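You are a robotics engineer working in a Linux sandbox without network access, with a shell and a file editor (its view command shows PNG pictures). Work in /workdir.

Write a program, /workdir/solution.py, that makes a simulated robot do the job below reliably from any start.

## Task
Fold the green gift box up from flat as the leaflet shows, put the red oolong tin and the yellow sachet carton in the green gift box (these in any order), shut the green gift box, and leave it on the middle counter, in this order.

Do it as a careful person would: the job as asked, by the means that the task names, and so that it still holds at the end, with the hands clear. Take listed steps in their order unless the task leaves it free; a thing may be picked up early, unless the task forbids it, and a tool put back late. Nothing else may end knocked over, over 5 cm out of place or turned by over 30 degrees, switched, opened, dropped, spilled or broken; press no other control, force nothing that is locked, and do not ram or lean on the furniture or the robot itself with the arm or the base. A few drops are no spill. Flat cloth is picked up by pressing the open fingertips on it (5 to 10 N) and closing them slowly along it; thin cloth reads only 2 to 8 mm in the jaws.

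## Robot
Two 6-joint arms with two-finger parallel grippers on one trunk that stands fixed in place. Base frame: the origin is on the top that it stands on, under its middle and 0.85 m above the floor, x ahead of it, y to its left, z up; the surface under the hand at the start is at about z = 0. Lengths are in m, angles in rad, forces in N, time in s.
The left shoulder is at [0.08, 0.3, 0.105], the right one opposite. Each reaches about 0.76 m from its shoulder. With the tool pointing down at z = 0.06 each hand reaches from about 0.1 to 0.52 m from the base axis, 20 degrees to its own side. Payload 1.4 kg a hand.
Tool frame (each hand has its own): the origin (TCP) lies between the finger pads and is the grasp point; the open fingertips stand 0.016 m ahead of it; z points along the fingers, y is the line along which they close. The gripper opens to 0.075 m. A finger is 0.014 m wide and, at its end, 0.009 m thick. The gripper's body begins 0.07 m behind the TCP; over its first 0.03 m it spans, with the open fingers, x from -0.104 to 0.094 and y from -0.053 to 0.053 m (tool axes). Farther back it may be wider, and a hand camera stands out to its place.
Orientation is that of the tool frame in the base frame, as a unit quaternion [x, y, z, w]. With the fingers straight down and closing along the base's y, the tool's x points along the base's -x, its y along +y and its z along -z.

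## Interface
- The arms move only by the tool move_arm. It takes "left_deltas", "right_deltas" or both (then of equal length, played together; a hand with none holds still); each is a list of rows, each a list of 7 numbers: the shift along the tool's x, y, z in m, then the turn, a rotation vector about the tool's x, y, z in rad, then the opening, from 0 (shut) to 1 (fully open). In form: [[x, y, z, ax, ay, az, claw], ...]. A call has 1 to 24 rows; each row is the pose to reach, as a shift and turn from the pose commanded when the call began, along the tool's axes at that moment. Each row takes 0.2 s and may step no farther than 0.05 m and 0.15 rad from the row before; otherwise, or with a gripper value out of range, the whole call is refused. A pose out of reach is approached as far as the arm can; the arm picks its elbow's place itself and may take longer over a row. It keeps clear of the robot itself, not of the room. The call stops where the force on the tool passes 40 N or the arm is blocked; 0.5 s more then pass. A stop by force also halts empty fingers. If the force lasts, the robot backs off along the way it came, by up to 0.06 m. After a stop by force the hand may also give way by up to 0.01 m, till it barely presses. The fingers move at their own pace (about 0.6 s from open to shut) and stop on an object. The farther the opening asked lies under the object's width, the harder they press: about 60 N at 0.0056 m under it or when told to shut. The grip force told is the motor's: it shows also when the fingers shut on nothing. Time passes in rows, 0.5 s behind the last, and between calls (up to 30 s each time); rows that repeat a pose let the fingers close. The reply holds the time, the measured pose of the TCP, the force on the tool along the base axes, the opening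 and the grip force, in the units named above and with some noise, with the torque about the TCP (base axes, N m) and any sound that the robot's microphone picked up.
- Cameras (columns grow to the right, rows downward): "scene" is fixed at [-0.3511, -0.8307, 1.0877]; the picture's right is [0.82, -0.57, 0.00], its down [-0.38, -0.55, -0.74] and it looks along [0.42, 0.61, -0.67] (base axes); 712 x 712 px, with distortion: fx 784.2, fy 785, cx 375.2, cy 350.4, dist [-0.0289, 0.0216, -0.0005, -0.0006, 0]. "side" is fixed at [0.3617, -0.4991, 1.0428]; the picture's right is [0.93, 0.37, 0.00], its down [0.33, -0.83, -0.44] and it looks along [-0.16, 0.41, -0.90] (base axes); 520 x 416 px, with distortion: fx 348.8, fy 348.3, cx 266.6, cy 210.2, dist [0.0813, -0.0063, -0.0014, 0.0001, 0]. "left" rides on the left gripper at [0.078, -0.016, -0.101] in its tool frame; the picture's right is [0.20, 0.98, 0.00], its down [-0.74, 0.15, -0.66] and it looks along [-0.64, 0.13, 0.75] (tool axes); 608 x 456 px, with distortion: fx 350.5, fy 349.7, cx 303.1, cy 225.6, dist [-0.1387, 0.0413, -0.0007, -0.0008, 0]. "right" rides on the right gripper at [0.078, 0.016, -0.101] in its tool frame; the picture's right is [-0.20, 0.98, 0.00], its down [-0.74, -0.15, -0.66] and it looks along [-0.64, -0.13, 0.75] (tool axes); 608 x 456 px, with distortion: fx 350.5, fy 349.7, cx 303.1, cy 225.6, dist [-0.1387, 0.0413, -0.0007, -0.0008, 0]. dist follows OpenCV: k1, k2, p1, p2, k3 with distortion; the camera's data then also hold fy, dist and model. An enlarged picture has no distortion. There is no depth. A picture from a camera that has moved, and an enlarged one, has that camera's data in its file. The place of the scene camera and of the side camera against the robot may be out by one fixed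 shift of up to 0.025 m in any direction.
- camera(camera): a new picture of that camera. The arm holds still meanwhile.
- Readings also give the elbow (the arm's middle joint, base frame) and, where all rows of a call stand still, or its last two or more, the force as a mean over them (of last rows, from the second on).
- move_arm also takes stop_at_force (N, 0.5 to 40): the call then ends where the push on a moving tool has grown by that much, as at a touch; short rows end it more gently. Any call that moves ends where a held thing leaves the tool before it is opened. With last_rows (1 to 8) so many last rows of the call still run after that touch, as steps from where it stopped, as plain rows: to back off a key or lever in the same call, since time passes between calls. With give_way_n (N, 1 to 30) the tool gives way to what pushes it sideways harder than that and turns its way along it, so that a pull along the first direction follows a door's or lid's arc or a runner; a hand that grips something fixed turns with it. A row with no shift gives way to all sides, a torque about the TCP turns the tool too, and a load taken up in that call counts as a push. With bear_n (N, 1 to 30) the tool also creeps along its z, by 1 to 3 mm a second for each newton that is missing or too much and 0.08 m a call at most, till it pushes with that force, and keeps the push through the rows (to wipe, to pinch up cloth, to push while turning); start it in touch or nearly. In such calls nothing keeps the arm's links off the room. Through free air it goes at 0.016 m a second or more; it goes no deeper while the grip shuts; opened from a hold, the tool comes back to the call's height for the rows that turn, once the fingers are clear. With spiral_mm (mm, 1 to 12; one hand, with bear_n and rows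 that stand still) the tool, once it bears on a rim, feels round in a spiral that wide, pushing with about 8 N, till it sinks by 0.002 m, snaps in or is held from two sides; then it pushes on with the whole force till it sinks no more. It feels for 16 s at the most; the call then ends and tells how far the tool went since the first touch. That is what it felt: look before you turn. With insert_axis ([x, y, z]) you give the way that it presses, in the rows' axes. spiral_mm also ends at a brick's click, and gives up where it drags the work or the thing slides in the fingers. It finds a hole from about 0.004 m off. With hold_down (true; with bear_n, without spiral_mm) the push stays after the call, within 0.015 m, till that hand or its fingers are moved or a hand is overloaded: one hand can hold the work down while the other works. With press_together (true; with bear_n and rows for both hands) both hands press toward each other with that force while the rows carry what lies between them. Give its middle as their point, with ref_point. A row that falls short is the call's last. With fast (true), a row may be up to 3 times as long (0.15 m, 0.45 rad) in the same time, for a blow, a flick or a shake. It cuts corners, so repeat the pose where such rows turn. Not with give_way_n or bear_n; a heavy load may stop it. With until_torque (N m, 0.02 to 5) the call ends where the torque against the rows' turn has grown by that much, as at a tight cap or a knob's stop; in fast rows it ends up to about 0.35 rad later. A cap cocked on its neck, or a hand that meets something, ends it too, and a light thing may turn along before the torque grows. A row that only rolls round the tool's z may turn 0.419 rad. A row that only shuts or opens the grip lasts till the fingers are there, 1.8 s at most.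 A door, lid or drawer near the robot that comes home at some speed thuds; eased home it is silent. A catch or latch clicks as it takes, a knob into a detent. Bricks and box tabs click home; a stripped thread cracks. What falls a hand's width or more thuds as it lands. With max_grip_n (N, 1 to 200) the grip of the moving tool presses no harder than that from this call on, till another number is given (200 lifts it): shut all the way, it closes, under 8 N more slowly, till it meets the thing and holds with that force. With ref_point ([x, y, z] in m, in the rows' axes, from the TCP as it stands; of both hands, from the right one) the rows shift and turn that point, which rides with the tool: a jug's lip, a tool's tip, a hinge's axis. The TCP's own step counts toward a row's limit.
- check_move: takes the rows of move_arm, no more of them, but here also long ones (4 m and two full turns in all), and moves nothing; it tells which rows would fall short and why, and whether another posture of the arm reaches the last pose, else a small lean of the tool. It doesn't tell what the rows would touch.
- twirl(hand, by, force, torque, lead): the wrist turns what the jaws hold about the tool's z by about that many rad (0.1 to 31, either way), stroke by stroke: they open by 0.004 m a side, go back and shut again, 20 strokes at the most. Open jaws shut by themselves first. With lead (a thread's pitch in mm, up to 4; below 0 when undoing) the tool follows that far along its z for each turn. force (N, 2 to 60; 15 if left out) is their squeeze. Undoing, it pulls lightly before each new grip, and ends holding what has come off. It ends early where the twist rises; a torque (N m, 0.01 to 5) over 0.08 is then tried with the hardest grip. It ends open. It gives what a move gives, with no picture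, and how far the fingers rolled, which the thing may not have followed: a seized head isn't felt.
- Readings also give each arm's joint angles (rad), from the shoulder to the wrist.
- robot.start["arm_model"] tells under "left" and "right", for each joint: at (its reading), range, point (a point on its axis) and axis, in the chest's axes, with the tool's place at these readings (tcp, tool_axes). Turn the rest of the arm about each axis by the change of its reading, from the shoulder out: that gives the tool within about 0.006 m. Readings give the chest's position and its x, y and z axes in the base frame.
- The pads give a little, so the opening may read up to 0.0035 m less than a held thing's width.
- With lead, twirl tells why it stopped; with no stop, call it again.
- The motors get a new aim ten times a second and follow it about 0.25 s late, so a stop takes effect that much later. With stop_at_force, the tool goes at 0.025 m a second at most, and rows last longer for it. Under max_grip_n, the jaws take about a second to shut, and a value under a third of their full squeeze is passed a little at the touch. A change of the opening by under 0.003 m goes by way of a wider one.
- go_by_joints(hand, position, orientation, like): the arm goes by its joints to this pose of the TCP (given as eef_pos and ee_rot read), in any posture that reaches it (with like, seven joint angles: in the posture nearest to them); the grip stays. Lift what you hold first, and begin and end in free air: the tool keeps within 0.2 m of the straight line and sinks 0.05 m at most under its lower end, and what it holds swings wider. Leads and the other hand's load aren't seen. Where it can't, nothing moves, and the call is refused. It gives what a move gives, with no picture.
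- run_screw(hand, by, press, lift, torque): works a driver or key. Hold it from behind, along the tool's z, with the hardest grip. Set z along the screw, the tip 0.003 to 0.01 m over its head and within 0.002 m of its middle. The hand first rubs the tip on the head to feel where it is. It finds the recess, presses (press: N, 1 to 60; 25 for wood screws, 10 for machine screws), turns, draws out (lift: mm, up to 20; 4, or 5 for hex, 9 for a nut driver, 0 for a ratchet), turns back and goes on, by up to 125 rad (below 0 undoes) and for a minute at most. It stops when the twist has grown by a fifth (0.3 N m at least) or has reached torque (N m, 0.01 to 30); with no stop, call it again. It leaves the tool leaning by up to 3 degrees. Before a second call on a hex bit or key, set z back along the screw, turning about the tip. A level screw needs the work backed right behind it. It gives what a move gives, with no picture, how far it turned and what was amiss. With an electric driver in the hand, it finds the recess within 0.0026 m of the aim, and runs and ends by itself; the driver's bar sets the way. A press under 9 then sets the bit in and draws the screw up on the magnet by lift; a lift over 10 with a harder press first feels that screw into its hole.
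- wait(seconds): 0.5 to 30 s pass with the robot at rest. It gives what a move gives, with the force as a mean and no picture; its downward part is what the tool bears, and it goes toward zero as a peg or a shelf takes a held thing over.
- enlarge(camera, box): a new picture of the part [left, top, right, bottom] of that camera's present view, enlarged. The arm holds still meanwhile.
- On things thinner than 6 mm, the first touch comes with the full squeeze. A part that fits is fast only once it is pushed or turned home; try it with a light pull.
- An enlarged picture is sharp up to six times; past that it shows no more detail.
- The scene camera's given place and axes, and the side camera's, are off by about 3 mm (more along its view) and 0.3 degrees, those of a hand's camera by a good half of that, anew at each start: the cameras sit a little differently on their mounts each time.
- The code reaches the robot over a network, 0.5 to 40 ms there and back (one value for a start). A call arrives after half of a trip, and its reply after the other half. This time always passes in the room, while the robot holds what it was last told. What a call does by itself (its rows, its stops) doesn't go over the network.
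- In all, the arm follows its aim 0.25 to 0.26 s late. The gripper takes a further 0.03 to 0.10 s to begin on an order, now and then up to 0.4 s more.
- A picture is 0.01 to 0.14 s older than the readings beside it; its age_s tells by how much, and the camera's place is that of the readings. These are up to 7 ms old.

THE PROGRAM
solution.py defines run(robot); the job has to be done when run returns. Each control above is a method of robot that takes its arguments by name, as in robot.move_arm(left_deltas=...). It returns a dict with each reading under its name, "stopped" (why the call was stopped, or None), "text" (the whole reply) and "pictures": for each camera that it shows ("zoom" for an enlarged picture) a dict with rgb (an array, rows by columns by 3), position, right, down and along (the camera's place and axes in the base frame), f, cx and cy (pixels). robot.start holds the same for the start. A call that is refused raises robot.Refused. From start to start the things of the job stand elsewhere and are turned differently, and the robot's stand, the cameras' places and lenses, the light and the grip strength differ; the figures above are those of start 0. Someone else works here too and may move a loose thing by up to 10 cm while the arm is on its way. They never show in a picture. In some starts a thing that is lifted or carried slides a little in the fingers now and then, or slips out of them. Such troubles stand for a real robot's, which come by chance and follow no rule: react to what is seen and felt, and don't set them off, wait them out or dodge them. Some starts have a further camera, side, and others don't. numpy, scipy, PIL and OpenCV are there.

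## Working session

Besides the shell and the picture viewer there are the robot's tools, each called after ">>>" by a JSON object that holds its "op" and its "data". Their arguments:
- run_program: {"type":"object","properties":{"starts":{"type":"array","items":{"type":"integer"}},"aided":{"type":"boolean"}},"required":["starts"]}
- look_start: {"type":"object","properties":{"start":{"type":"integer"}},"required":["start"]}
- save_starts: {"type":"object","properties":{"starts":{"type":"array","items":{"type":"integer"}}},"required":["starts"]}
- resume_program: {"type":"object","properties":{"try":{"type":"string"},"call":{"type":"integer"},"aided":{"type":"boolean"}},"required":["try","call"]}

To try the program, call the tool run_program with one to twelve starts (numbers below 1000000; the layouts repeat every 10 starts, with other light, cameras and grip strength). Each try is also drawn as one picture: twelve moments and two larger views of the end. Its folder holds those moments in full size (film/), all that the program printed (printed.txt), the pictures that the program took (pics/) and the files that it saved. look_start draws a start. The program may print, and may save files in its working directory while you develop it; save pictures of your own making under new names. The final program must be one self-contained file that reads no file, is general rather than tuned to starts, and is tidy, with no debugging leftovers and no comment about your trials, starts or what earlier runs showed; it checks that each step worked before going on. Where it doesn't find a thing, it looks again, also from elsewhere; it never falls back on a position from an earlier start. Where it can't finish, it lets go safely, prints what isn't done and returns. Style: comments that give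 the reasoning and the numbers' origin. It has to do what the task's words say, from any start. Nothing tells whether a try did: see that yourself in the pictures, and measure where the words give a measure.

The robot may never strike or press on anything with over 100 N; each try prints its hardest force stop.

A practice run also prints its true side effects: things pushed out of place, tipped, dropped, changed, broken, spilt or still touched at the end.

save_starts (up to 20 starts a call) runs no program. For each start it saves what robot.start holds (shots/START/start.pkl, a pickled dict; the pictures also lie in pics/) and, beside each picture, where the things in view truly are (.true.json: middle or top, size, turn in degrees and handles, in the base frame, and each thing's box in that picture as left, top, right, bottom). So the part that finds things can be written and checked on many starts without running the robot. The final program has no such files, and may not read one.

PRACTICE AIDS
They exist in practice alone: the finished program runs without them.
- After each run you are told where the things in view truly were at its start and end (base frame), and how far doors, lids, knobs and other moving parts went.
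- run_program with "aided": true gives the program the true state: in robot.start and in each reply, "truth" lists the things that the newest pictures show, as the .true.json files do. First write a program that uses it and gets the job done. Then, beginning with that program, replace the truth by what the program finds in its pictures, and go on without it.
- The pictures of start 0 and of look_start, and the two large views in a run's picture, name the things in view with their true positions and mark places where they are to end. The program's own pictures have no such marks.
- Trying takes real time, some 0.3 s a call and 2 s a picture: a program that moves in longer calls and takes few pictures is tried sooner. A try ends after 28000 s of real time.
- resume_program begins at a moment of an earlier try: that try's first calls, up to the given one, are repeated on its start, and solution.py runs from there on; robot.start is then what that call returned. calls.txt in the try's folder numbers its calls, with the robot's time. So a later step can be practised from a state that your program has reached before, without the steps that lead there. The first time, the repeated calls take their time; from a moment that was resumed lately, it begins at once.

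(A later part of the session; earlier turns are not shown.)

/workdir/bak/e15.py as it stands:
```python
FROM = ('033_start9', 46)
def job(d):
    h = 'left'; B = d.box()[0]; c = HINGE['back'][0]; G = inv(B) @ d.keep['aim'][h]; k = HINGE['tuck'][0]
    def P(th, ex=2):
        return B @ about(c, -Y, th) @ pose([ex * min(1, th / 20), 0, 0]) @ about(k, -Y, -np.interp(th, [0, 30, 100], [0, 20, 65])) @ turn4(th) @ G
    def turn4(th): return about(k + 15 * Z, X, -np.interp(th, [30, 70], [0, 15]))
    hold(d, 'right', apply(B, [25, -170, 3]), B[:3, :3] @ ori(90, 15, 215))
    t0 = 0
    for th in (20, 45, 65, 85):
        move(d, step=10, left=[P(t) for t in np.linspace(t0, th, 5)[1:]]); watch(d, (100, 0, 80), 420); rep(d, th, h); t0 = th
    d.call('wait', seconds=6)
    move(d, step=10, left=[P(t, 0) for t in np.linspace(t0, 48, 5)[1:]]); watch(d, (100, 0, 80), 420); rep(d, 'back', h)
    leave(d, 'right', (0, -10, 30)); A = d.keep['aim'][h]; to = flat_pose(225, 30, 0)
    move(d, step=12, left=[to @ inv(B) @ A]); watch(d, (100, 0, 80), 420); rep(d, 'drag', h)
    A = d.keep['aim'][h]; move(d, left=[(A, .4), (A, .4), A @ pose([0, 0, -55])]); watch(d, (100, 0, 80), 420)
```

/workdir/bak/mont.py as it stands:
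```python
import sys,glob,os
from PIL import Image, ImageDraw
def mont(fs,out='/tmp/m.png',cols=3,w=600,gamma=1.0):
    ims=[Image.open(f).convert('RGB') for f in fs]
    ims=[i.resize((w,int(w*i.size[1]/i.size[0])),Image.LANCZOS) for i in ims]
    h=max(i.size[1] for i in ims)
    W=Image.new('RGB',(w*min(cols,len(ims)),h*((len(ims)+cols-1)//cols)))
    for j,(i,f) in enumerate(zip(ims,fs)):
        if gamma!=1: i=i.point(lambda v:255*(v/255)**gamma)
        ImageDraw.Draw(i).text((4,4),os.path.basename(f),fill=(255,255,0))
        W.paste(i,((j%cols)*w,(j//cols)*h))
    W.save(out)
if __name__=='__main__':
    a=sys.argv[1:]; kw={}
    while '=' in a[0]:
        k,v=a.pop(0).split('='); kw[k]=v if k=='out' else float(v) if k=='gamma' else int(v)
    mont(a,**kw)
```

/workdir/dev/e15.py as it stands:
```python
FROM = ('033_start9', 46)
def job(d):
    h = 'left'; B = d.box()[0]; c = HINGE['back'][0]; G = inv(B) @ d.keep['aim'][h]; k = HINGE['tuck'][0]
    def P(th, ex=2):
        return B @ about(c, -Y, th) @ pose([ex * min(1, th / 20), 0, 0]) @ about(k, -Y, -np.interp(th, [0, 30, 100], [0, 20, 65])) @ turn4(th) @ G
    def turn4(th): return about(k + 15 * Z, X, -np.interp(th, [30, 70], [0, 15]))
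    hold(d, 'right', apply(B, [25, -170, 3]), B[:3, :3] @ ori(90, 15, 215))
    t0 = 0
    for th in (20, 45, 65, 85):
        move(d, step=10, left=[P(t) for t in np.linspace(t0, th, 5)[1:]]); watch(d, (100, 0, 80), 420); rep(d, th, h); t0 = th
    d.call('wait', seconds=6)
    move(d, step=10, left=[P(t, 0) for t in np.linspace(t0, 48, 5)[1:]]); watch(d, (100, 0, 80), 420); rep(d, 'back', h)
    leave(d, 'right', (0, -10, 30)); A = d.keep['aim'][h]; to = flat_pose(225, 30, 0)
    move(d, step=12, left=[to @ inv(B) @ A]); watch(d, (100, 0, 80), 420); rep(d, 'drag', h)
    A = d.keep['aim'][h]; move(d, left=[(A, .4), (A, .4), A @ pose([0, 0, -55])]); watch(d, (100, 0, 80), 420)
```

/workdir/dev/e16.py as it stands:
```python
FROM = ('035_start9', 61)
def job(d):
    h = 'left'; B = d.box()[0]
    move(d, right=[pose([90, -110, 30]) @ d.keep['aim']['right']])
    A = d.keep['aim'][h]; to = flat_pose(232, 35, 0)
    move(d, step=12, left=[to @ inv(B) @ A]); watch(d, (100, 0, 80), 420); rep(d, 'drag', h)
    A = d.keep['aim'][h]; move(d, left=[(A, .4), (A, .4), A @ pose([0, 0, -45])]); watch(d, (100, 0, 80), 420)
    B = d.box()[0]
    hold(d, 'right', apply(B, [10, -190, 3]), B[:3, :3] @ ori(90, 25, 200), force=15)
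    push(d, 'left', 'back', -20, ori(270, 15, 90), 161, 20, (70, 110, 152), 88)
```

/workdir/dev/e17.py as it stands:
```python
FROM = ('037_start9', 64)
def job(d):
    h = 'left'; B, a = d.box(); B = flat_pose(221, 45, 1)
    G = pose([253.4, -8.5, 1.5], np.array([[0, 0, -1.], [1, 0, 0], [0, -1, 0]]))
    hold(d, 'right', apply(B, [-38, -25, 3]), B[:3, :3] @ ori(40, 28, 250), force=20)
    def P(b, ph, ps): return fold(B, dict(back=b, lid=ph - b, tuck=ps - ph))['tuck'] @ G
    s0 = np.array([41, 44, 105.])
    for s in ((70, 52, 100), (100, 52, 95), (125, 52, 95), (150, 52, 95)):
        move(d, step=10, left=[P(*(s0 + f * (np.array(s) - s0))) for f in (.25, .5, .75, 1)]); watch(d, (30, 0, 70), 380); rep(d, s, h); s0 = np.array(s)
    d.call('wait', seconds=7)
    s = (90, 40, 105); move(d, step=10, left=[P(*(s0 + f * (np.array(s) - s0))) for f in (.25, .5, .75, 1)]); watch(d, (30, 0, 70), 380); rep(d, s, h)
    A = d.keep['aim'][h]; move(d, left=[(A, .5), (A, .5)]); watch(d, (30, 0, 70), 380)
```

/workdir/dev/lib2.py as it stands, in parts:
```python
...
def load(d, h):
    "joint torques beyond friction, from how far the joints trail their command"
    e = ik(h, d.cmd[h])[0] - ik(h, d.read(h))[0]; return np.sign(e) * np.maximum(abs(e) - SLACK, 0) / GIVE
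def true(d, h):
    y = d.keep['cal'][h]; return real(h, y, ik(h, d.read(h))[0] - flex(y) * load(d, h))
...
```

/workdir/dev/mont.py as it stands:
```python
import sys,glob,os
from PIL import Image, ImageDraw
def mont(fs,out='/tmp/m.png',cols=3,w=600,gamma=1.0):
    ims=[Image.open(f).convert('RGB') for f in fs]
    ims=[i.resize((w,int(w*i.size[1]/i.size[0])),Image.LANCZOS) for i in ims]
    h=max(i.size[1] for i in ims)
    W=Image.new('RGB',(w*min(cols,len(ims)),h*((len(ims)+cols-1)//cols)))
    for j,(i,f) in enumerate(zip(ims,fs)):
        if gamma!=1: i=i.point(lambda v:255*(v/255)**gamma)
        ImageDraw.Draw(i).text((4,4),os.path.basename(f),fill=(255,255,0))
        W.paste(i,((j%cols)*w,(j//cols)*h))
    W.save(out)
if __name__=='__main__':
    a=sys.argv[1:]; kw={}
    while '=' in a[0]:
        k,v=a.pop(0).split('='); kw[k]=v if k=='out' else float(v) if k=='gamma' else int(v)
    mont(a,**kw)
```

>>> {"op": "resume_program", "data": {"try": "081_start9", "call": 405, "aided": true}}

```text
start 9: the program ran to its end; ended at 931 s after 36 calls; force stops 0; side effects: none; picture: runs/082_start9/film.png
truly, at the start (base frame, m): green gift box middle [0.133, 0.069, 0.002], turned -102.0 degrees; red oolong tin middle [0.289, 0.321, 0.009], turned 114.0 degrees; green gift box inside top [0.137, 0.068, 0.003], turned -102.0 degrees; yellow sachet carton middle [0.372, -0.156, 0.009], turned 23.0 degrees; middle counter top [0.23, 0.02, 0.0], turned -90.0 degrees; gift box leaflet middle [0.504, 0.117, 0.133], turned -90.0 degrees; green gift box left lid wing middle [0.311, 0.128, 0.002], turned to 0.0 degrees (shut 90.0, open 0.0); green gift box left back ear middle [0.233, 0.153, 0.002], turned to 0.0 degrees (shut 90.0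, open 0.0); green gift box left inner wall middle [0.17, 0.246, 0.002], turned to -0.0 degrees (shut 90.0, open 0.0); green gift box left wall top middle [0.163, 0.213, 0.002], turned to -0.0 degrees (shut 90.0, open 0.0); green gift box left outer wall middle [0.156, 0.18, 0.002], turned to -0.0 degrees (shut 90.0, open 0.0); green gift box right lid wing middle [0.273, -0.057, 0.002], turned to 0.0 degrees (shut 90.0, open 0.0); green gift box tuck flap middle [0.367, 0.02, 0.002], turned to -0.0 degrees (shut 90.0, open 0.0); green gift box lid middle [0.292, 0.035, 0.002], turned to -0.0 degrees (shut 90.0, open 0.0); green gift box back wall middle [0.213, 0.052, 0.002], turned to -0.0 degrees (shut 90.0, open 0.0); green gift box right back ear middle [0.191, -0.048, 0.002], turned to 0.0 degrees (shut 90.0, open 0.0)
truly, at the end (base frame, m): green gift box middle [0.242, -0.02, 0.002], turned -110.0 degrees; red oolong tin middle [0.248, -0.027, 0.029], turned 69.0 degrees; green gift box inside top [0.246, -0.022, 0.003], turned -110.0 degrees; middle counter top [0.23, 0.02, 0.0], turned -90.0 degrees; green gift box right wall top middle [0.215, -0.096, 0.062], turned to 91.8 degrees (shut 90.0, open 0.0); green gift box right back ear middle [0.241, -0.105, 0.03], turned to 89.5 degrees (shut 90.0, open 0.0); green gift box right outer wall middle [0.213, -0.099, 0.032], turned to 89.5 degrees (shut 90.0, open 0.0); green gift box right inner wall middle [0.216, -0.092, 0.033], turned to 87.5 degrees (shut 90.0, open 0.0); green gift box right lid wing middle [0.218, -0.089, 0.038], turned to 89.0 degrees (shut 90.0, open 0.0); green gift box back wall middle [0.29, -0.038, 0.032], turned to 91.3 degrees (shut 90.0, open 0.0); green gift box lid middle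 [0.242, -0.02, 0.06], turned to 91.4 degrees (shut 90.0, open 0.0); green gift box left front ear middle [0.242, 0.065, 0.031], turned to 89.4 degrees (shut 90.0, open 0.0); green gift box left wall top middle [0.269, 0.055, 0.063], turned to 83.7 degrees (shut 90.0, open 0.0); green gift box tuck flap middle [0.196, -0.004, 0.031], turned to 88.2 degrees (shut 90.0, open 0.0); green gift box front wall middle [0.193, -0.003, 0.032], turned to 89.1 degrees (shut 90.0, open 0.0); green gift box left outer wall middle [0.27, 0.058, 0.032], turned to 89.6 degrees (shut 90.0, open 0.0)
truly, parts that move: green gift box left lid wing turns from 90 (shut) to 0 (open) degrees: 0 at the start, 0 to 97.3 on the way, 93.2 at the end; green gift box left back ear turns from 90 (shut) to 0 (open) degrees: 0 at the start, 0 to 89.4 on the way, 89.4 at the end; green gift box left inner wall turns from 90 (shut) to 0 (open) degrees: -0 at the start, -0 to 95.6 on the way, 95.6 at the end; green gift box left wall top turns from 90 (shut) to 0 (open) degrees: -0 at the start, -0 to 83.7 on the way, 83.7 at the end; green gift box left outer wall turns from 90 (shut) to 0 (open) degrees: -0 at the start, -0 to 89.6 on the way, 89.6 at the end; green gift box right lid wing turns from 90 (shut) to 0 (open) degrees: 0 at the start, 0 to 170.9 on the way, 89 at the end; green gift box tuck flap turns from 90 (shut) to 0 (open) degrees: -0 at the start, -0 to 120.2 on the way, 88.2 at the end; green gift box lid turns from 90 (shut) to 0 (open) degrees: -0 at the start, -1.4 to 91.4 on the way, 91.4 at the end
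    [244. -20.   2.] -21 t0 | back=88 bearL=89 bearR=89 fearL=89 fearR=89 front=90 innerL=96 innerR=88 outerL=90 outerR=90 topL=84 topR=92 tuck=50 wingL=93 wingR=81
410 (0, 85) r [ 36.8   1.7 163.7] e[-3.  3.  1.] r[ 0.  0. -0.] F[-5. -5. -2.] w54 [244. -20.   2.] -21 t0 | lid=2 tuck=82
412 (0, 105) r [ 38.3   0.4 148.6] e[-2.  1.  0.] r[ 0.  1. -1.] F[-2.  1.  5.] w54 [244. -20.   2.] -21 t0 | tuck=101
414 (0, 122) r [ 38.2   0.3 138.8] e[-3.  1.  0.] r[ 1.  1. -1.] F[4. 3. 5.] w47 [244. -20.   2.] -21 t1 | tuck=116
416 (5, 118) r [ 23.8   1.2 137.2] e[-3.  1. -2.] r[-0.  0. -1.] F[5. 3. 3.] w40 [245. -22.   2.] -20 t0 | back=90 lid=6
418 (18, 116) r [  2.3   0.8 129.5] e[-7.  2. -2.] r[-0.  2.  0.] F[5. 2. 6.] w38 [245. -22.   2.] -20 t0 | lid=22 tuck=113
420 (33, 115) r [ -6.7  -0.3 115.8] e[-3. -1. -3.] r[-0.  0. -0.] F[-0. -2.  1.] w38 [243. -21.   2.] -20 t0 | lid=32 tuck=120 wingR=86
422 (46, 115) r [-16.9  -0.6 102.1] e[-4. -0. -1.] r[-0.  1.  0.] F[-0. -0.  6.] w41 [242. -20.   2.] -20 t0 | lid=45 tuck=116 wingR=88
424 (57, 115) r [-23.4  -0.2  83.8] e[-4.  1. -5.] r[-1.  1.  0.] F[-1. -4.  4.] w40 [243. -20.   2.] -20 t0 | lid=60
STOP 425 stopped in row 3 (right hand): the held thing left the tool; the commanded pose is now the measured one
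427 (68, 112) r [-34.6   1.3  77. ] e[-4.  2. -3.] r[-0.  1.  1.] F[ 0. -4.  0.] w33 [246. -21.   2.] -20 t0 | lid=70 tuck=108
429 open r [-42.3   2.6  79.1] e[ 5. -0.  4.] r[-1. -1.  0.] F[ 2. -4.  1.] w70 [243. -20.   2.] -20 t0 | lid=59 tuck=107
431 78 r [-50.7   1.6  62.3] e[-1.  0. -1.] r[-1. -0.  1.] F[ 0. -5.  1.] w70 [242. -20.   2.] -20 t0 | lid=75 tuck=102
433 90 r [-54.2   2.6  46.3] e[-2.  2. -1.] r[-1.  0.  1.] F[ 2. -2.  4.] w70 [242. -20.   2.] -20 t0 | front=89 lid=88 tuck=91
436 pressed r [-56.    0.9  42.8] e[-4.  1. -5.] r[-1.  1.  1.] F[1. 0. 7.] w70 [242. -20.   2.] -20 t0 | lid=91 tuck=88
438 left r [-52.6   0.9 106.6] e[-1. -1. -1.] r[-1.  1.  1.] F[-0.  1. -3.] w70 [242. -20.   2.] -20 t0 | 
441 end r [  64.1 -224.6   90.1] e[-5. -3.  0.] r[-0.  2.  0.] F[ 1.  1. -1.] w70 [242. -20.   2.] -20 t0 | 
{'front': 89, 'back': 91, 'lid': 91, 'tuck': 88, 'fearL': 89, 'bearL': 89, 'wingL': 93, 'outerL': 90, 'topL': 84, 'innerL': 96, 'fearR': 89, 'bearR': 90, 'wingR': 89, 'outerR': 90, 'topR': 92, 'innerR': 88}
```

```bash
cd /workdir
python3 - <<'E'
import json,glob,numpy as np
for s in range(10):
    th={}
    fs=sorted(glob.glob('shots/%d/pics/*.true.json'%s))
    for f in fs:
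        j=json.load(open(f)); j=j if isinstance(j,list) else j.get('things',j)
        for t in j: th[t['name']]=t
    def g(n):
        t=th.get(n)
        if not t: return '-'
        return '%s %s %s'%(np.round(np.array(t.get('centre',t.get('top')))*1e3).astype(int),round(t['yaw']),np.round(np.array(t['size'])*1e3).astype(int) if n in('gift box leaflet','middle counter') else '')
    print(s,len(fs),'leaf',g('gift box leaflet'),'tin',g('red oolong tin'),'cart',g('yellow sachet carton'),'cnt',g('middle counter'))
print([n for n in th if 'green' not in n])
E
cat dev/cal5.py | cut -c1-260; grep -h -A12 "^def job" dev/e15.py dev/e16.py dev/e17.py | cut -c1-250 | head -50
```

```text
0 4 leaf [501 184 133] -90 [420 193 265] tin [303 415   9] 27  cart [279 -76   9] -88  cnt [230 120   0] -90 [1040  640]
1 4 leaf - tin [187 395   9] -172  cart [ 318 -242    9] 147  cnt [230  20   0] -90 [1040  640]
2 4 leaf [498 100 133] -90 [420 193 265] tin [262 338   9] 163  cart [ 218 -121    9] -13  cnt [230  20   0] -90 [1040  640]
3 4 leaf [498 119 133] -90 [420 193 265] tin [328 323   9] -174  cart [ 315 -208    9] -25  cnt [230  20   0] -90 [1040  640]
4 4 leaf [502 128 133] -90 [420 193 265] tin [233 341   9] 123  cart [248 -98   9] -125  cnt [230  20   0] -90 [1040  640]
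5 4 leaf [502  92 133] -90 [420 193 265] tin [270 369   9] 16  cart [ 250 -222    9] -67  cnt [230  20   0] -90 [1040  640]
6 4 leaf - tin [328 458   9] 105  cart [387 -88   9] 106  cnt [230 120   0] -90 [1040  640]
7 4 leaf - tin [297 433   9] -178  cart [ 194 -140    9] -164  cnt [230 120   0] -90 [1040  640]
8 4 leaf [451 119 133] -91 [420 193 265] tin [260 398   9] 19  cart [ 242 -176    9] 88  cnt [180  70   0] -90 [1040  640]
9 4 leaf [504 117 133] -90 [420 193 265] tin [289 321   9] 114  cart [ 372 -156    9] 23  cnt [230  20   0] -90 [1040  640]
['red oolong tin', 'yellow sachet carton', 'middle counter', 'gift box leaflet']
exec(open('cal4.py').read().split('print(np.array')[0])
keys=['q','mount','sag','base','brot']; SG=dict(q=[1,1,1,3,3,3],mount=[1.5]*3,base=[12,6,4],sag=[.05,.05,.3,.3],brot=[.3,.5]); MU=dict(q=[0,0,.7,0,0,0],mount=[-1.4,.6,-1.3],base=[0,0,0],sag=[.07,.05,.7,.7],brot=[-.1,-.6])
res={}
for name,good in arms:
    A=np.array([np.hstack([r['F'][k] for k in keys]) for r in good]); W=np.array([r['W'] for r in good]); e=np.array([r['e'] for r in good])
    sg=np.concatenate([SG[k] for k in keys]); mu=np.concatenate([MU[k] for k in keys]); w=np.ones(len(good))
    for it in range(4):
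        x=np.linalg.lstsq(np.r_[np.vstack(W@A*w[:,None,None]),np.diag(1/sg)],np.r_[((W@e[...,None])[...,0]*w[:,None]).ravel(),mu/sg],rcond=None)[0]
        o=A@x-e; c=np.sum((W@o[...,None])**2,(1,2)); w=1/np.sqrt(1+c/12)
    h=good[0]['h']
    def rs(y,raw=False):
        o=[]
        for r in good:
            T=real(h,y,r['qq'])@pose(y[6:9]); o.append(np.r_[T[:3,3]-r['T'][:3,3],rv(T[:3,:3]@r['T'][:3,:3].T)])
        o=np.array(o)
        return o if raw else np.r_[((W@o[...,None])[...,0]*w[:,None]).ravel(),(y-mu)/sg]
    x=least_squares(rs,x).x
    print(name,len(good),1.48*np.median(abs(rs(x,1)),0)*[1,1,1,57,57,57],x.round(1))
    res.setdefault(int(name[0]),{})[h]=x
pickle.dump(res,open('cal.pkl','wb'))
def job(d):
    h = 'left'; B = d.box()[0]; c = HINGE['back'][0]; G = inv(B) @ d.keep['aim'][h]; k = HINGE['tuck'][0]
    def P(th, ex=2):
        return B @ about(c, -Y, th) @ pose([ex * min(1, th / 20), 0, 0]) @ about(k, -Y, -np.interp(th, [0, 30, 100], [0, 20, 65])) @ turn4(th) @ G
    def turn4(th): return about(k + 15 * Z, X, -np.interp(th, [30, 70], [0, 15]))
    hold(d, 'right', apply(B, [25, -170, 3]), B[:3, :3] @ ori(90, 15, 215))
    t0 = 0
    for th in (20, 45, 65, 85):
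        move(d, step=10, left=[P(t) for t in np.linspace(t0, th, 5)[1:]]); watch(d, (100, 0, 80), 420); rep(d, th, h); t0 = th
    d.call('wait', seconds=6)
    move(d, step=10, left=[P(t, 0) for t in np.linspace(t0, 48, 5)[1:]]); watch(d, (100, 0, 80), 420); rep(d, 'back', h)
    leave(d, 'right', (0, -10, 30)); A = d.keep['aim'][h]; to = flat_pose(225, 30, 0)
    move(d, step=12, left=[to @ inv(B) @ A]); watch(d, (100, 0, 80), 420); rep(d, 'drag', h)
--
def job(d):
    h = 'left'; B = d.box()[0]
    move(d, right=[pose([90, -110, 30]) @ d.keep['aim']['right']])
    A = d.keep['aim'][h]; to = flat_pose(232, 35, 0)
    move(d, step=12, left=[to @ inv(B) @ A]); watch(d, (100, 0, 80), 420); rep(d, 'drag', h)
    A = d.keep['aim'][h]; move(d, left=[(A, .4), (A, .4), A @ pose([0, 0, -45])]); watch(d, (100, 0, 80), 420)
    B = d.box()[0]
    hold(d, 'right', apply(B, [10, -190, 3]), B[:3, :3] @ ori(90, 25, 200), force=15)
    push(d, 'left', 'back', -20, ori(270, 15, 90), 161, 20, (70, 110, 152), 88)
--
def job(d):
    h = 'left'; B, a = d.box(); B = flat_pose(221, 45, 1)
    G = pose([253.4, -8.5, 1.5], np.array([[0, 0, -1.], [1, 0, 0], [0, -1, 0]]))
    hold(d, 'right', apply(B, [-38, -25, 3]), B[:3, :3] @ ori(40, 28, 250), force=20)
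    def P(b, ph, ps): return fold(B, dict(back=b, lid=ph - b, tuck=ps - ph))['tuck'] @ G
    s0 = np.array([41, 44, 105.])
    for s in ((70, 52, 100), (100, 52, 95), (125, 52, 95), (150, 52, 95)):
        move(d, step=10, left=[P(*(s0 + f * (np.array(s) - s0))) for f in (.25, .5, .75, 1)]); watch(d, (30, 0, 70), 380); rep(d, s, h); s0 = np.array(s)
    d.call('wait', seconds=7)
    s = (90, 40, 105); move(d, step=10, left=[P(*(s0 + f * (np.array(s) - s0))) for f in (.25, .5, .75, 1)]); watch(d, (30, 0, 70), 380); rep(d, s, h)
    A = d.keep['aim'][h]; move(d, left=[(A, .5), (A, .5)]); watch(d, (30, 0, 70), 380)
```

```bash
cd /workdir; python3 dev/mont.py gamma=0.7 cols=4 w=480 shots/{0,1,2,3,4,5,6,7,8,9}/pics/000_scene.png shots/8/pics/000_left.png shots/1/pics/000_right.png
```

```text
(no output)
```

View /tmp/m.png

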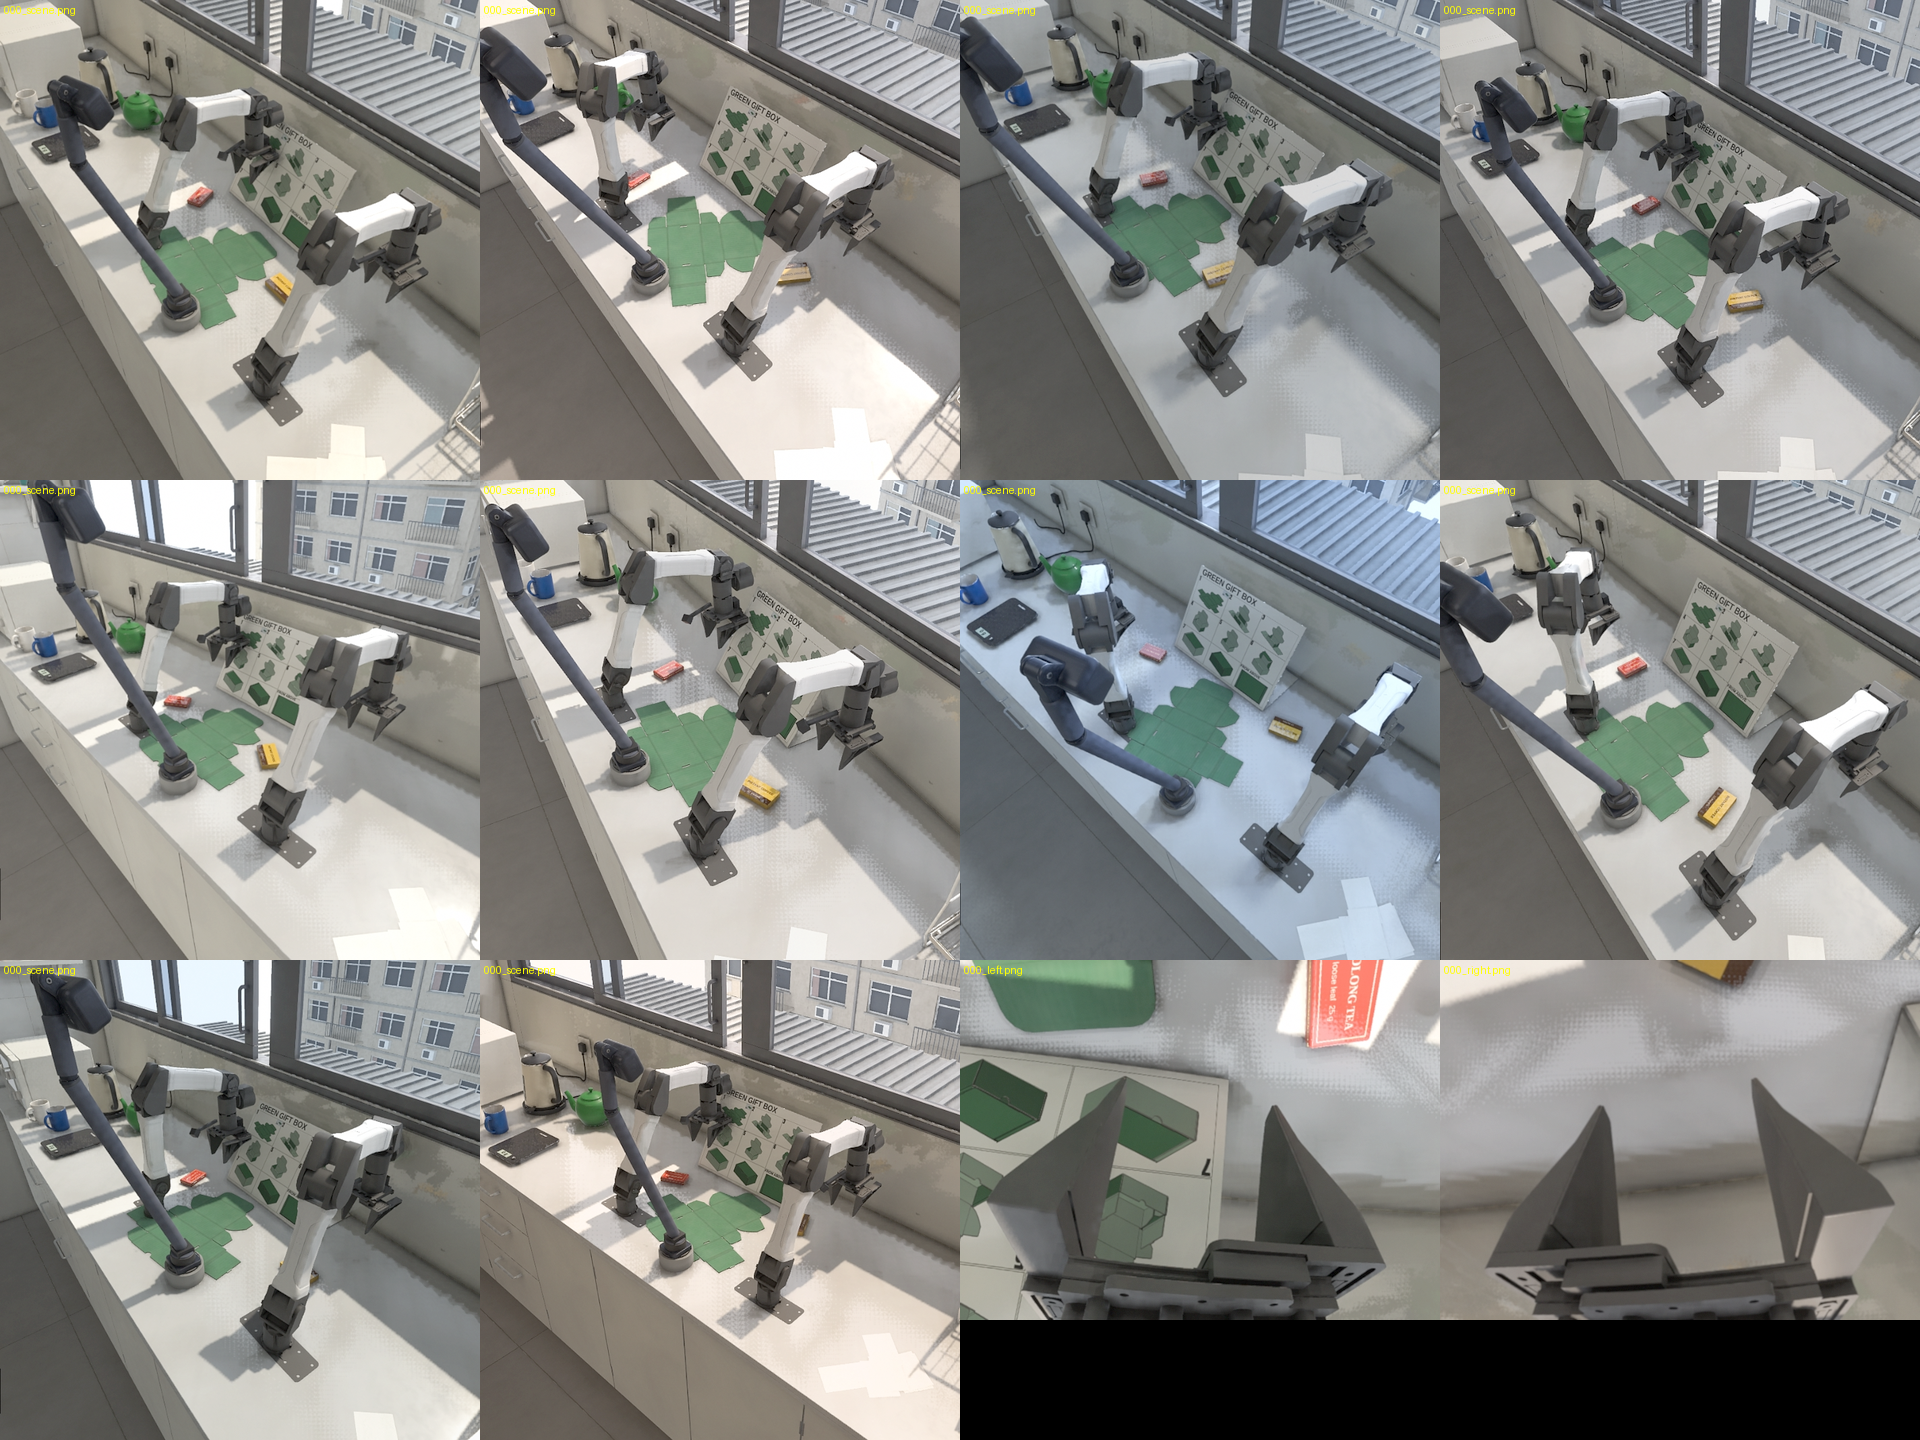

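```bash
cd /workdir/dev; for f in e12 e13 e14 e18; do echo "## $f"; cut -c1-250 $f.py; done; grep -n "^EARS" prim.py | cut -c1-300; for r in 026 027 028 029 030 031 035 036 037; do head -c 0 /dev/null; echo -n "$r: "; python3 - <<E
import glob,pickle
L=pickle.load(open(glob.glob('/workdir/runs/${r}*')[0]+'/log.pkl','rb')); print(L[-1]['n'],end=' ')
E
done; echo; cut -c1-170 ../runs/028*/printed.txt | head -24; cut -c1-170 ../runs/037*/printed.txt | head -14; python3 - <<'E'
import glob,pickle,re,collections
c=collections.Counter()
for f in glob.glob('/workdir/runs/*/log.pkl'):
    try: L=pickle.load(open(f,'rb'))
    except: continue
    for x in L:
        for l in x.get('text','').split('\n'):
            if ('stopped' in l or 'reach' in l) and x['what']=='move_arm': c[re.sub(r'[-\d.]+|left|right','#',l)[:330]]+=1
for k,v in c.most_common(9): print(v,k)
E
```

```text
## e12
def run(robot):
    d = begin(robot); s = d.keep['start']
    try:
        pull(d, flat_pose(100, 105, 0)); home(d, 'left')
        B = d.box()[0]
        hold(d, 'right', apply(B, [145, 0, 3]), B[:3, :3] @ ori(20, 35, 270))
        lift(d, 'left', 'tuck', 0, Y, 53.9, (10, 25, 45))
        lift(d, 'left', 'tuck', 0, Y, 53.9, (45, 65, 85), N=5.5)
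        watch(d, (200, 0, 30), 250)
    finally:
        d.save()
## e13
FROM = ('028_start9', 37)
def job(d):
    h = 'left'
    A = d.keep['aim'][h]; move(d, left=[pose([0, 130, 20]) @ A]); leave(d, 'right', (-10, -10, 15)); move(d, right=[pose([0, -130, 20]) @ d.keep['aim']['right']]); home(d, 'right'); move(d, left=[up(15) @ A])
    B = d.box()[0]; c, ax, out = HINGE['tuck']; c = c + [0, 3, 0]
    R = ori(0, 0, 90); T = at(c + 14 * Z, R)
    move(d, left=[(B @ pose([22, 0, 45]) @ T, .9), B @ pose([22, 0, 0]) @ T]); rep(d, 'open', h)
    move(d, step=3, hold=3, left=[(B @ T, 0)]); d.look(h); rep(d, 'shut', h)
    def P(th): return B @ about(c, ax, th - 90) @ T
    for th in (110, 130, 150):
        move(d, rad=.06, left=[(P(t), 0, -5 * Z) for t in np.linspace(90, th, 5)]); watch(d, (200, 0, 30), 250); rep(d, th, h)
        move(d, rad=.06, left=[(P(t), 0, NIL) for t in np.linspace(th, 90, 5)] + [(B @ pose([10, 0, 0]) @ T, .9)], hold=3); d.look(h); rep(d, 'rest', h)
        B = d.box()[0]; move(d, step=3, hold=3, left=[(B @ T, 0)])
## e14
FROM = ('033_start9', 46)
def job(d):
    h = 'left'; B = d.box()[0]; c, ax, out = HINGE['tuck']; T = at(c + 17 * Z, ori(0, 0, 90))
    B = pose([-40, 0, 0]) @ B; move(d, step=5, left=[B @ T])
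    def P(th): return B @ about(c, ax, th - 90) @ T
    t0 = 90
    for th, w, rest in ((110, 0, 70), (110, 10, 70), (110, 30, 70), (110, 90, 70), (110, 240, 80), (60, 0, 60), (45, 0, 60), (35, 0, 50), (100, 0, 60)):
        move(d, rad=.1, left=[(P(t), 0) for t in np.linspace(t0, th, 5)]); d.look(h); a = d.box()[1]['tuck']
        for k in range(int(np.ceil(w / 30))): d.call('wait', seconds=min(w, 30))
        move(d, rad=.1, left=[(P(t), 0, NIL) for t in np.linspace(th, rest, 5)] + [(P(rest), .8)], hold=3); d.look(h); print('held %.0f for %d: rest %.1f' % (a, w, d.box()[1]['tuck']), 't', d.last['time_s'])
        B = d.box()[0]; move(d, hold=3, left=[(P(rest), 0)]); t0 = rest
## e18
FROM = ('037_start9', 66)
RB = lambda th: ori(270, 15, 90); rb = lambda th: np.interp(th, [37, 60, 100, 150], [190, 150, 130, 110])
RF = lambda th: ori(0, np.interp(th, [60, 120], [0, 12]), 90); rf = lambda th: np.interp(th, [35, 90], [30, 48])
def job(d):
    B = d.box()[0]
    travel(d, 'left', at(apply(B, [-125, 45, 40]), ori(0, 0, 90)), 0)
    hold(d, 'right', apply(B, [35, -30, 3]), B[:3, :3] @ ori(140, 28, 290))
    lift(d, 'left', 'front', 27, Y, 61.1, (20, 45))
    lift(d, 'left', 'front', 27, Y, 61.1, (45, 75), N=5.5)
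    leave(d, 'right', (0, 0, 15)); B = d.box()[0]
    hold(d, 'right', apply(B, [10, -190, 3]), B[:3, :3] @ ori(90, 25, 200), force=18)
    push(d, 'left', 'back', -20, RB, rb, (90, 156))
    push(d, 'left', 'front', 35, RF, rf, (90, 152))
101:EARS = dict(b=[(300, 48, 180), (315, 48, 180), (330, 48, 180), (345, 48, 180), (345, 48, 180)], f=[(260, 36, 90), (270, 36, 90), (270, 36, 90), (270, 46, 90), (270, 48, 90)])
123:EARS = dict(b=[(295, 48, 180), (310, 48, 180), (325, 48, 180), (340, 48, 180), (345, 48, 180)], f=[(275, 40, 100), (275, 40, 100), (270, 40, 90), (270, 42, 90), (265, 42, 90)])
134:EARS['b'][3:] = [(330, 48, 170), (330, 48, 165)]
180:EARS = dict(b=[(308, 45, 220), (308, 45, 218), (305, 45, 218), (300, 46, 222), (300, 46, 225)], f=[(325, 35, 205), (320, 35, 220), (310, 35, 225), (300, 35, 232), (290, 35, 235)])
026: 31 027: 0 028: 37 029: 58 030: 59 031: 39 035: 62 036: 62 037: 81 
3 touch left -0.8 F23
3 touch right -2.3 F12
    [ 98. 106.   2.] 0 t0 | bearR=0.6
10 touch right -4.1 F9
11 hold r [144.1  -5.    0.3] e[-1. -5. -4.] r[-0. -0. -1.] F[-1.  1. 26.] w0 [ 98. 106.   2.] 0 t0 | bearR=0.6
13 seen l [-1.1  2.9  4. ] [ 1.  -0.3  0.1] 0.13 87
14 touch left 3.8 F21
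15 pre l [271.8  -5.   -0.8] e[-3. -2. -1.] r[-0.  0. -0.] F[ 8. -1.  0.] w0 [ 98. 106.   2.] 0 t0 | bearR=0.6
18 10 l [271.7  -5.    8.4] e[-3. -2. -2.] r[-0.  0. -0.] F[ 7. -3. -5.] w0 [ 98. 106.   2.] 0 t0 | bearR=0.6 tuck=9.3
20 25 l [267.5  -5.6  22.5] e[-3. -3. -1.] r[-0.  0. -0.] F[ 8. -1. -4.] w0 [ 98. 106.   2.] 0 t0 | bearR=0.6 tuck=24.9
22 45 l [256.3  -5.8  38.2] e[-4. -3. -1.] r[-0.  0. -0.] F[12. -5.  3.] w0 [ 98. 106.   2.] 0 t0 | bearR=0.6 tuck=45.9
24 rest l [279.3  -2.2  49.3] e[-3.  1.  0.] r[0. 1. 0.] F[ 1. -0. -3.] w0 [ 98. 106.   2.] 0 t0 | bearR=0.6 tuck=18.9
26 seen l [-0.7  1.5  3.7] [ 0.4 -0.4 -0.2] 0.18 92
27 pre l [270.4  -4.7   0.6] e[-2. -3. -2.] r[-1.  0.  0.] F[ 5. -3. -1.] w0 [ 98. 106.   2.] 0 t0 | bearR=0.6 tuck=18.7
30 45 l [257.6  -5.   22. ] e[-2. -4. -1.] r[-0.  0.  0.] F[10. -6.  1.] w0 [ 98. 106.   2.] 0 t0 | bearR=0.6 tuck=45.4
32 65 l [233.1  -0.9  32.4] e[-12.   1.  -2.] r[1. 2. 0.] F[ 8. -5.  1.] w0 [ 98. 106.   2.] 0 t0 | bearR=0.6 tuck=75.8
34 85 l [212.9   1.7  36.1] e[-14.   3.  -4.] r[ 1.  3. -0.] F[ 9. -4. -2.] w0 [ 98. 106.   2.] 0 t0 | bearR=0.6 tuck=97.5
36 rest l [254.7   1.9  62.1] e[-4.  3. -0.] r[0. 1. 0.] F[ 0. -0. -4.] w0 [ 98. 106.   2.] 0 t0 | bearR=0.6 tuck=47.6
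    [ 98. 106.   2.] 0 t0 | bearR=0.6 tuck=47.6
    [221.  45.   8.] 1 t3 | back=40.8 bearL=-1.5 bearR=0.8 fearR=1.3 innerR=0.7 lid=2.8 outerL=0.8 outerR=1.3 topR=0.9 tuck=61.6 wingR=-9.9
64 drag l [163.1 -10.4 134.6] e[-2.  2.  1.] r[-0.  1.  0.] F[-6.  6. -3.] w2 [221.  45.   8.] 1 t3 | back=40.8 bearL=-1.5 bearR=0.8 fearR=1.3 innerR=0.7 lid=2.8 outerL=0
    [220.  44.   2.] 0 t0 | back=37.2 bearL=-1.5 bearR=0.8 fearR=1.3 innerR=0.7 lid=0.9 outerL=0.8 outerR=-1.5 topR=0.9 tuck=50.0 wingR=-9.9
68 touch right -3.9 F9
69 hold r [  10.8 -189.8    3.1] e[ 1.  0. -0.] r[ 0. -0.  0.] F[ 4.  2. 10.] w0 [220.  44.   2.] 0 t0 | back=37.2 bearL=-1.5 bearR=0.8 fearR=1.3 lid=0.9 outerL=0.8 outer
    [220.  44.   2.] 0 t0 | back=28.0 bearL=-1.5 bearR=0.8 fearR=1.3 lid=-2.1 outerL=0.8 outerR=-1.5 topR=0.6 tuck=45.0 wingR=-9.9
73 70 l [105.1  24.  130.4] e[-11.   4.  -2.] r[ 1.  2. -0.] F[ 6. -3.  2.] w0 [220.  44.   2.] 0 t0 | back=28.0 bearL=-1.5 bearR=0.8 fearR=1.3 lid=-2.1 outerL=0.8 outerR
    [220.  44.   2.] 0 t0 | back=28.0 bearL=-1.5 bearR=0.8 fearR=1.3 lid=-2.1 outerR=-1.5 topR=0.6 tuck=45.0 wingR=-9.9
75 110 l [  5.7  19.8 132.3] e[-7. -0. -2.] r[ 0.  1. -0.] F[ 4. -3.  3.] w0 [220.  44.   2.] 0 t0 | back=28.0 bearL=-1.5 bearR=0.8 fearR=1.3 lid=-2.1 outerR=-1.5 topR=0.
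    [220.  44.   2.] 0 t0 | back=28.0 bearL=-1.5 bearR=0.8 fearL=1.2 fearR=1.3 lid=-2.1 outerR=-1.5 topR=0.6 tuck=45.0 wingR=-9.9
77 152 l [-67.4  20.1  68.4] e[-3.  0. -1.] r[-0.  0. -1.] F[ 2. -3.  2.] w0 [220.  44.   2.] 0 t0 | back=28.0 bearL=-1.5 bearR=0.8 fearL=1.2 fearR=1.3 lid=-2.1 outerR=-1
    [220.  44.   2.] 0 t0 | back=28.0 bearL=-1.4 bearR=0.8 fearL=1.2 fearR=1.3 lid=-2.0 outerR=-1.5 topR=0.6 tuck=45.0 wingR=-9.9
31 stopped in row # (# hand): the held thing # the tool; the commanded pose is now the measured one
22 # hand out of reach, approached as far as the arm can: row # (row #: the arm would meet the other arm; short by # m and # rad)
19 stopped in row # (# hand): the force on the tool passed its limit at # N (the readings are from after the stop); the commanded pose is now the measured one
16 # hand out of reach, approached as far as the arm can: row # (row #: joint # at its end (# is at the shoulder); short by # m and # rad)
10 # hand out of reach, approached as far as the arm can: row # (row #: the arm would meet the robot's body; short by # m and # rad)
1 stopped in row # (# hand): the force on the tool changed by as much as was asked; the commanded pose now lies on the row's line, as far along as the tool got
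```

```bash
cd /workdir; ls runs/035*; head -3 dev/e15.py | cut -c1-250; cut -c1-150 runs/035*/printed.txt | head; python3 - <<'E'
import glob,pickle,numpy as np
from scipy.spatial.transform import Rotation as R
np.set_printoptions(precision=2,suppress=True)
L=pickle.load(open(glob.glob('runs/037*')[0]+'/log.pkl','rb'))
for x in L:
    if 36<=x['n']<=62 and x['what']=='move_arm':
        cmd=pickle.loads(x['state'])[2]['aim']; print(x['n'],[k[0] for k in x['kw'] if 'deltas' in k],cmd['left'][:3,3].round(),cmd['left'][:3,2],cmd['left'][:3,0],round(x['left_gripper_width']*1e3),cmd['right'][:3,3].round())
for f in sorted(glob.glob('runs/07*/log.pkl'))[::-1]:
    L=pickle.load(open(f,'rb')); t=[x for x in L if 'other arm' in x.get('text','')]
    if t: print(f,t[0]['stopped'],t[0]['text'][:520],list(t[0].keys())); break
E
```

```text
calls.txt
film
film.png
log.pkl
pics
printed.txt
solution.py
FROM = ('033_start9', 46)
def job(d):
    h = 'left'; B = d.box()[0]; c = HINGE['back'][0]; G = inv(B) @ d.keep['aim'][h]; k = HINGE['tuck'][0]
48 touch right -3.4 F9
49 hold r [  24.5 -169.9    1.6] e[-1.  0. -1.] r[ 0. -0.  0.] F[-0.  2. 18.] w0 [100. 108.   2.] 0 t0 | bearL=0.6 bearR=0.8 tuck=90.4
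    [100. 108.   2.] 0 t0 | back=12.1 bearL=0.6 bearR=0.8 innerR=0.7 lid=10.0 tuck=74.6
51 20 l [199.3   0.3  70.1] e[-1. -1. -1.] r[ 0.  0. -0.] F[ 2. -1. -4.] w2 [100. 108.   2.] 0 t0 | back=12.1 bearL=0.6 bearR=0.8 innerR=0.7 lid=10.0 
    [100. 107.   7.] 0 t4 | back=34.5 bearL=0.6 bearR=0.8 innerR=5.7 lid=12.1 outerR=-12.6 topR=3.4 tuck=60.2
53 45 l [163.7   7.1 129.7] e[3. 5. 0.] r[ 2. -1.  1.] F[ 4. -5.  3.] w2 [100. 107.   7.] 0 t4 | back=34.5 bearL=0.6 bearR=0.8 innerR=5.7 lid=12.1 out
    [100. 107.   9.] 0 t5 | back=53.1 bearL=-1.0 bearR=0.8 innerR=7.6 lid=12.1 outerR=-17.0 topR=4.8 tuck=49.8
55 65 l [121.    8.9 163.1] e[8. 7. 2.] r[ 1. -2.  2.] F[ 5. -4.  5.] w2 [100. 107.   9.] 0 t5 | back=53.1 bearL=-1.0 bearR=0.8 innerR=7.6 lid=12.1 ou
    [100. 107.   8.] 0 t4 | back=73.3 bearL=-3.9 bearR=0.8 innerR=6.3 lid=12.1 outerR=-15.0 topR=4.5 tuck=37.8 wingR=-22.0
57 85 l [ 66.6   7.8 180.4] e[10.  6.  6.] r[ 1. -4.  2.] F[ 4.  2. -2.] w2 [100. 107.   8.] 0 t4 | back=73.3 bearL=-3.9 bearR=0.8 innerR=6.3 lid=12.1
38 ['l'] [356. 235.  98.] [ 0.05  0.   -1.  ] [0. 1. 0.] 0 [234. 103.  18.]
39 ['r'] [356. 235.  98.] [ 0.05  0.   -1.  ] [0. 1. 0.] 0 [223.  89.  29.]
40 ['r'] [356. 235.  98.] [ 0.05  0.   -1.  ] [0. 1. 0.] 0 [223. -41.  49.]
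41 ['r'] [356. 235.  98.] [ 0.05  0.   -1.  ] [0. 1. 0.] 0 [ 300. -290.  130.]
42 ['r'] [356. 235.  98.] [ 0.05  0.   -1.  ] [0. 1. 0.] 0 [ 300. -290.  130.]
43 ['l'] [356. 105.  93.] [ 0.05  0.   -1.  ] [0. 1. 0.] 0 [ 300. -290.  130.]
44 ['l'] [332. 109.  32.] [ 0.  0. -1.] [0. 1. 0.] 68 [ 300. -290.  130.]
45 ['l'] [310. 109.  32.] [ 0.  0. -1.] [0. 1. 0.] 2 [ 300. -290.  130.]
47 ['r'] [310. 109.  32.] [ 0.  0. -1.] [0. 1. 0.] 2 [125. -66.  33.]
48 ['r'] [310. 109.  32.] [ 0.  0. -1.] [0. 1. 0.] 2 [125. -66.  16.]
49 ['r'] [310. 109.  32.] [ 0.  0. -1.] [0. 1. 0.] 2 [125. -66.  18.]
50 ['l'] [299. 109.  87.] [ 0.12  0.   -0.99] [0. 1. 0.] 2 [125. -66.  18.]
52 ['l'] [257. 110. 145.] [ 0.26 -0.1  -0.96] [ 0.03  1.   -0.09] 2 [125. -66.  18.]
54 ['l'] [207. 112. 175.] [ 0.37 -0.23 -0.9 ] [ 0.09  0.97 -0.21] 2 [125. -66.  18.]
56 ['l'] [149. 113. 188.] [ 0.48 -0.26 -0.84] [ 0.13  0.97 -0.22] 2 [125. -66.  18.]
59 ['l'] [249. 111. 149.] [ 0.28 -0.12 -0.95] [ 0.03  0.99 -0.11] 2 [125. -66.  18.]
61 ['r'] [249. 111. 149.] [ 0.28 -0.12 -0.95] [ 0.03  0.99 -0.11] 2 [124. -76.  47.]
62 ['r'] [249. 111. 149.] [ 0.28 -0.12 -0.95] [ 0.03  0.99 -0.11] 2 [ 214. -186.   77.]
runs/074_start9/log.pkl None time_s: 643.0
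left_eef_pos: [0.2301, 0.0999, 0.059]
left_ee_rot: [-0.008, 0.971, -0.007, 0.237]
left_wrist_force: [-0.1, 0.0, 5.6]
left_wrist_torque: [-0.16, 0.0, 0.06]
left_gripper_width: 0.0085
left_finger_force: 59.9
left_joint angles: [0.979, -0.176, 0.0, 2.257, 0.773, 1.957, 0.941]
left_elbow: [0.0459, 0.3196, 0.3658]
right_eef_pos: [0.2409, -0.0491, 0.0546]
right_ee_rot: [0.01, 0.955, 0.091, 0.281]
right_wrist_force: [-0.7, -4.6, 0.7]
right_wrist_torque: [-0.06, -0.02, 0.05]
right_gripper_width: 0.0304
right_ ['stopped', 'text', 'time_s', 'left_eef_pos', 'left_ee_rot', 'left_wrist_force', 'left_wrist_torque', 'left_gripper_width', 'left_finger_force', 'left_joint angles', 'left_elbow', 'right_eef_pos', 'right_ee_rot', 'right_wrist_force', 'right_wrist_torque', 'right_gripper_width', 'right_finger_force', 'right_joint angles', 'right_elbow', 'right hand out of reach, approached as far as the arm can', "right joints allow a turn about the tool's z of", 'chest position', 'chest axes', 'truth', 'what', 'n', 'kw', 'state', 'pics']
```

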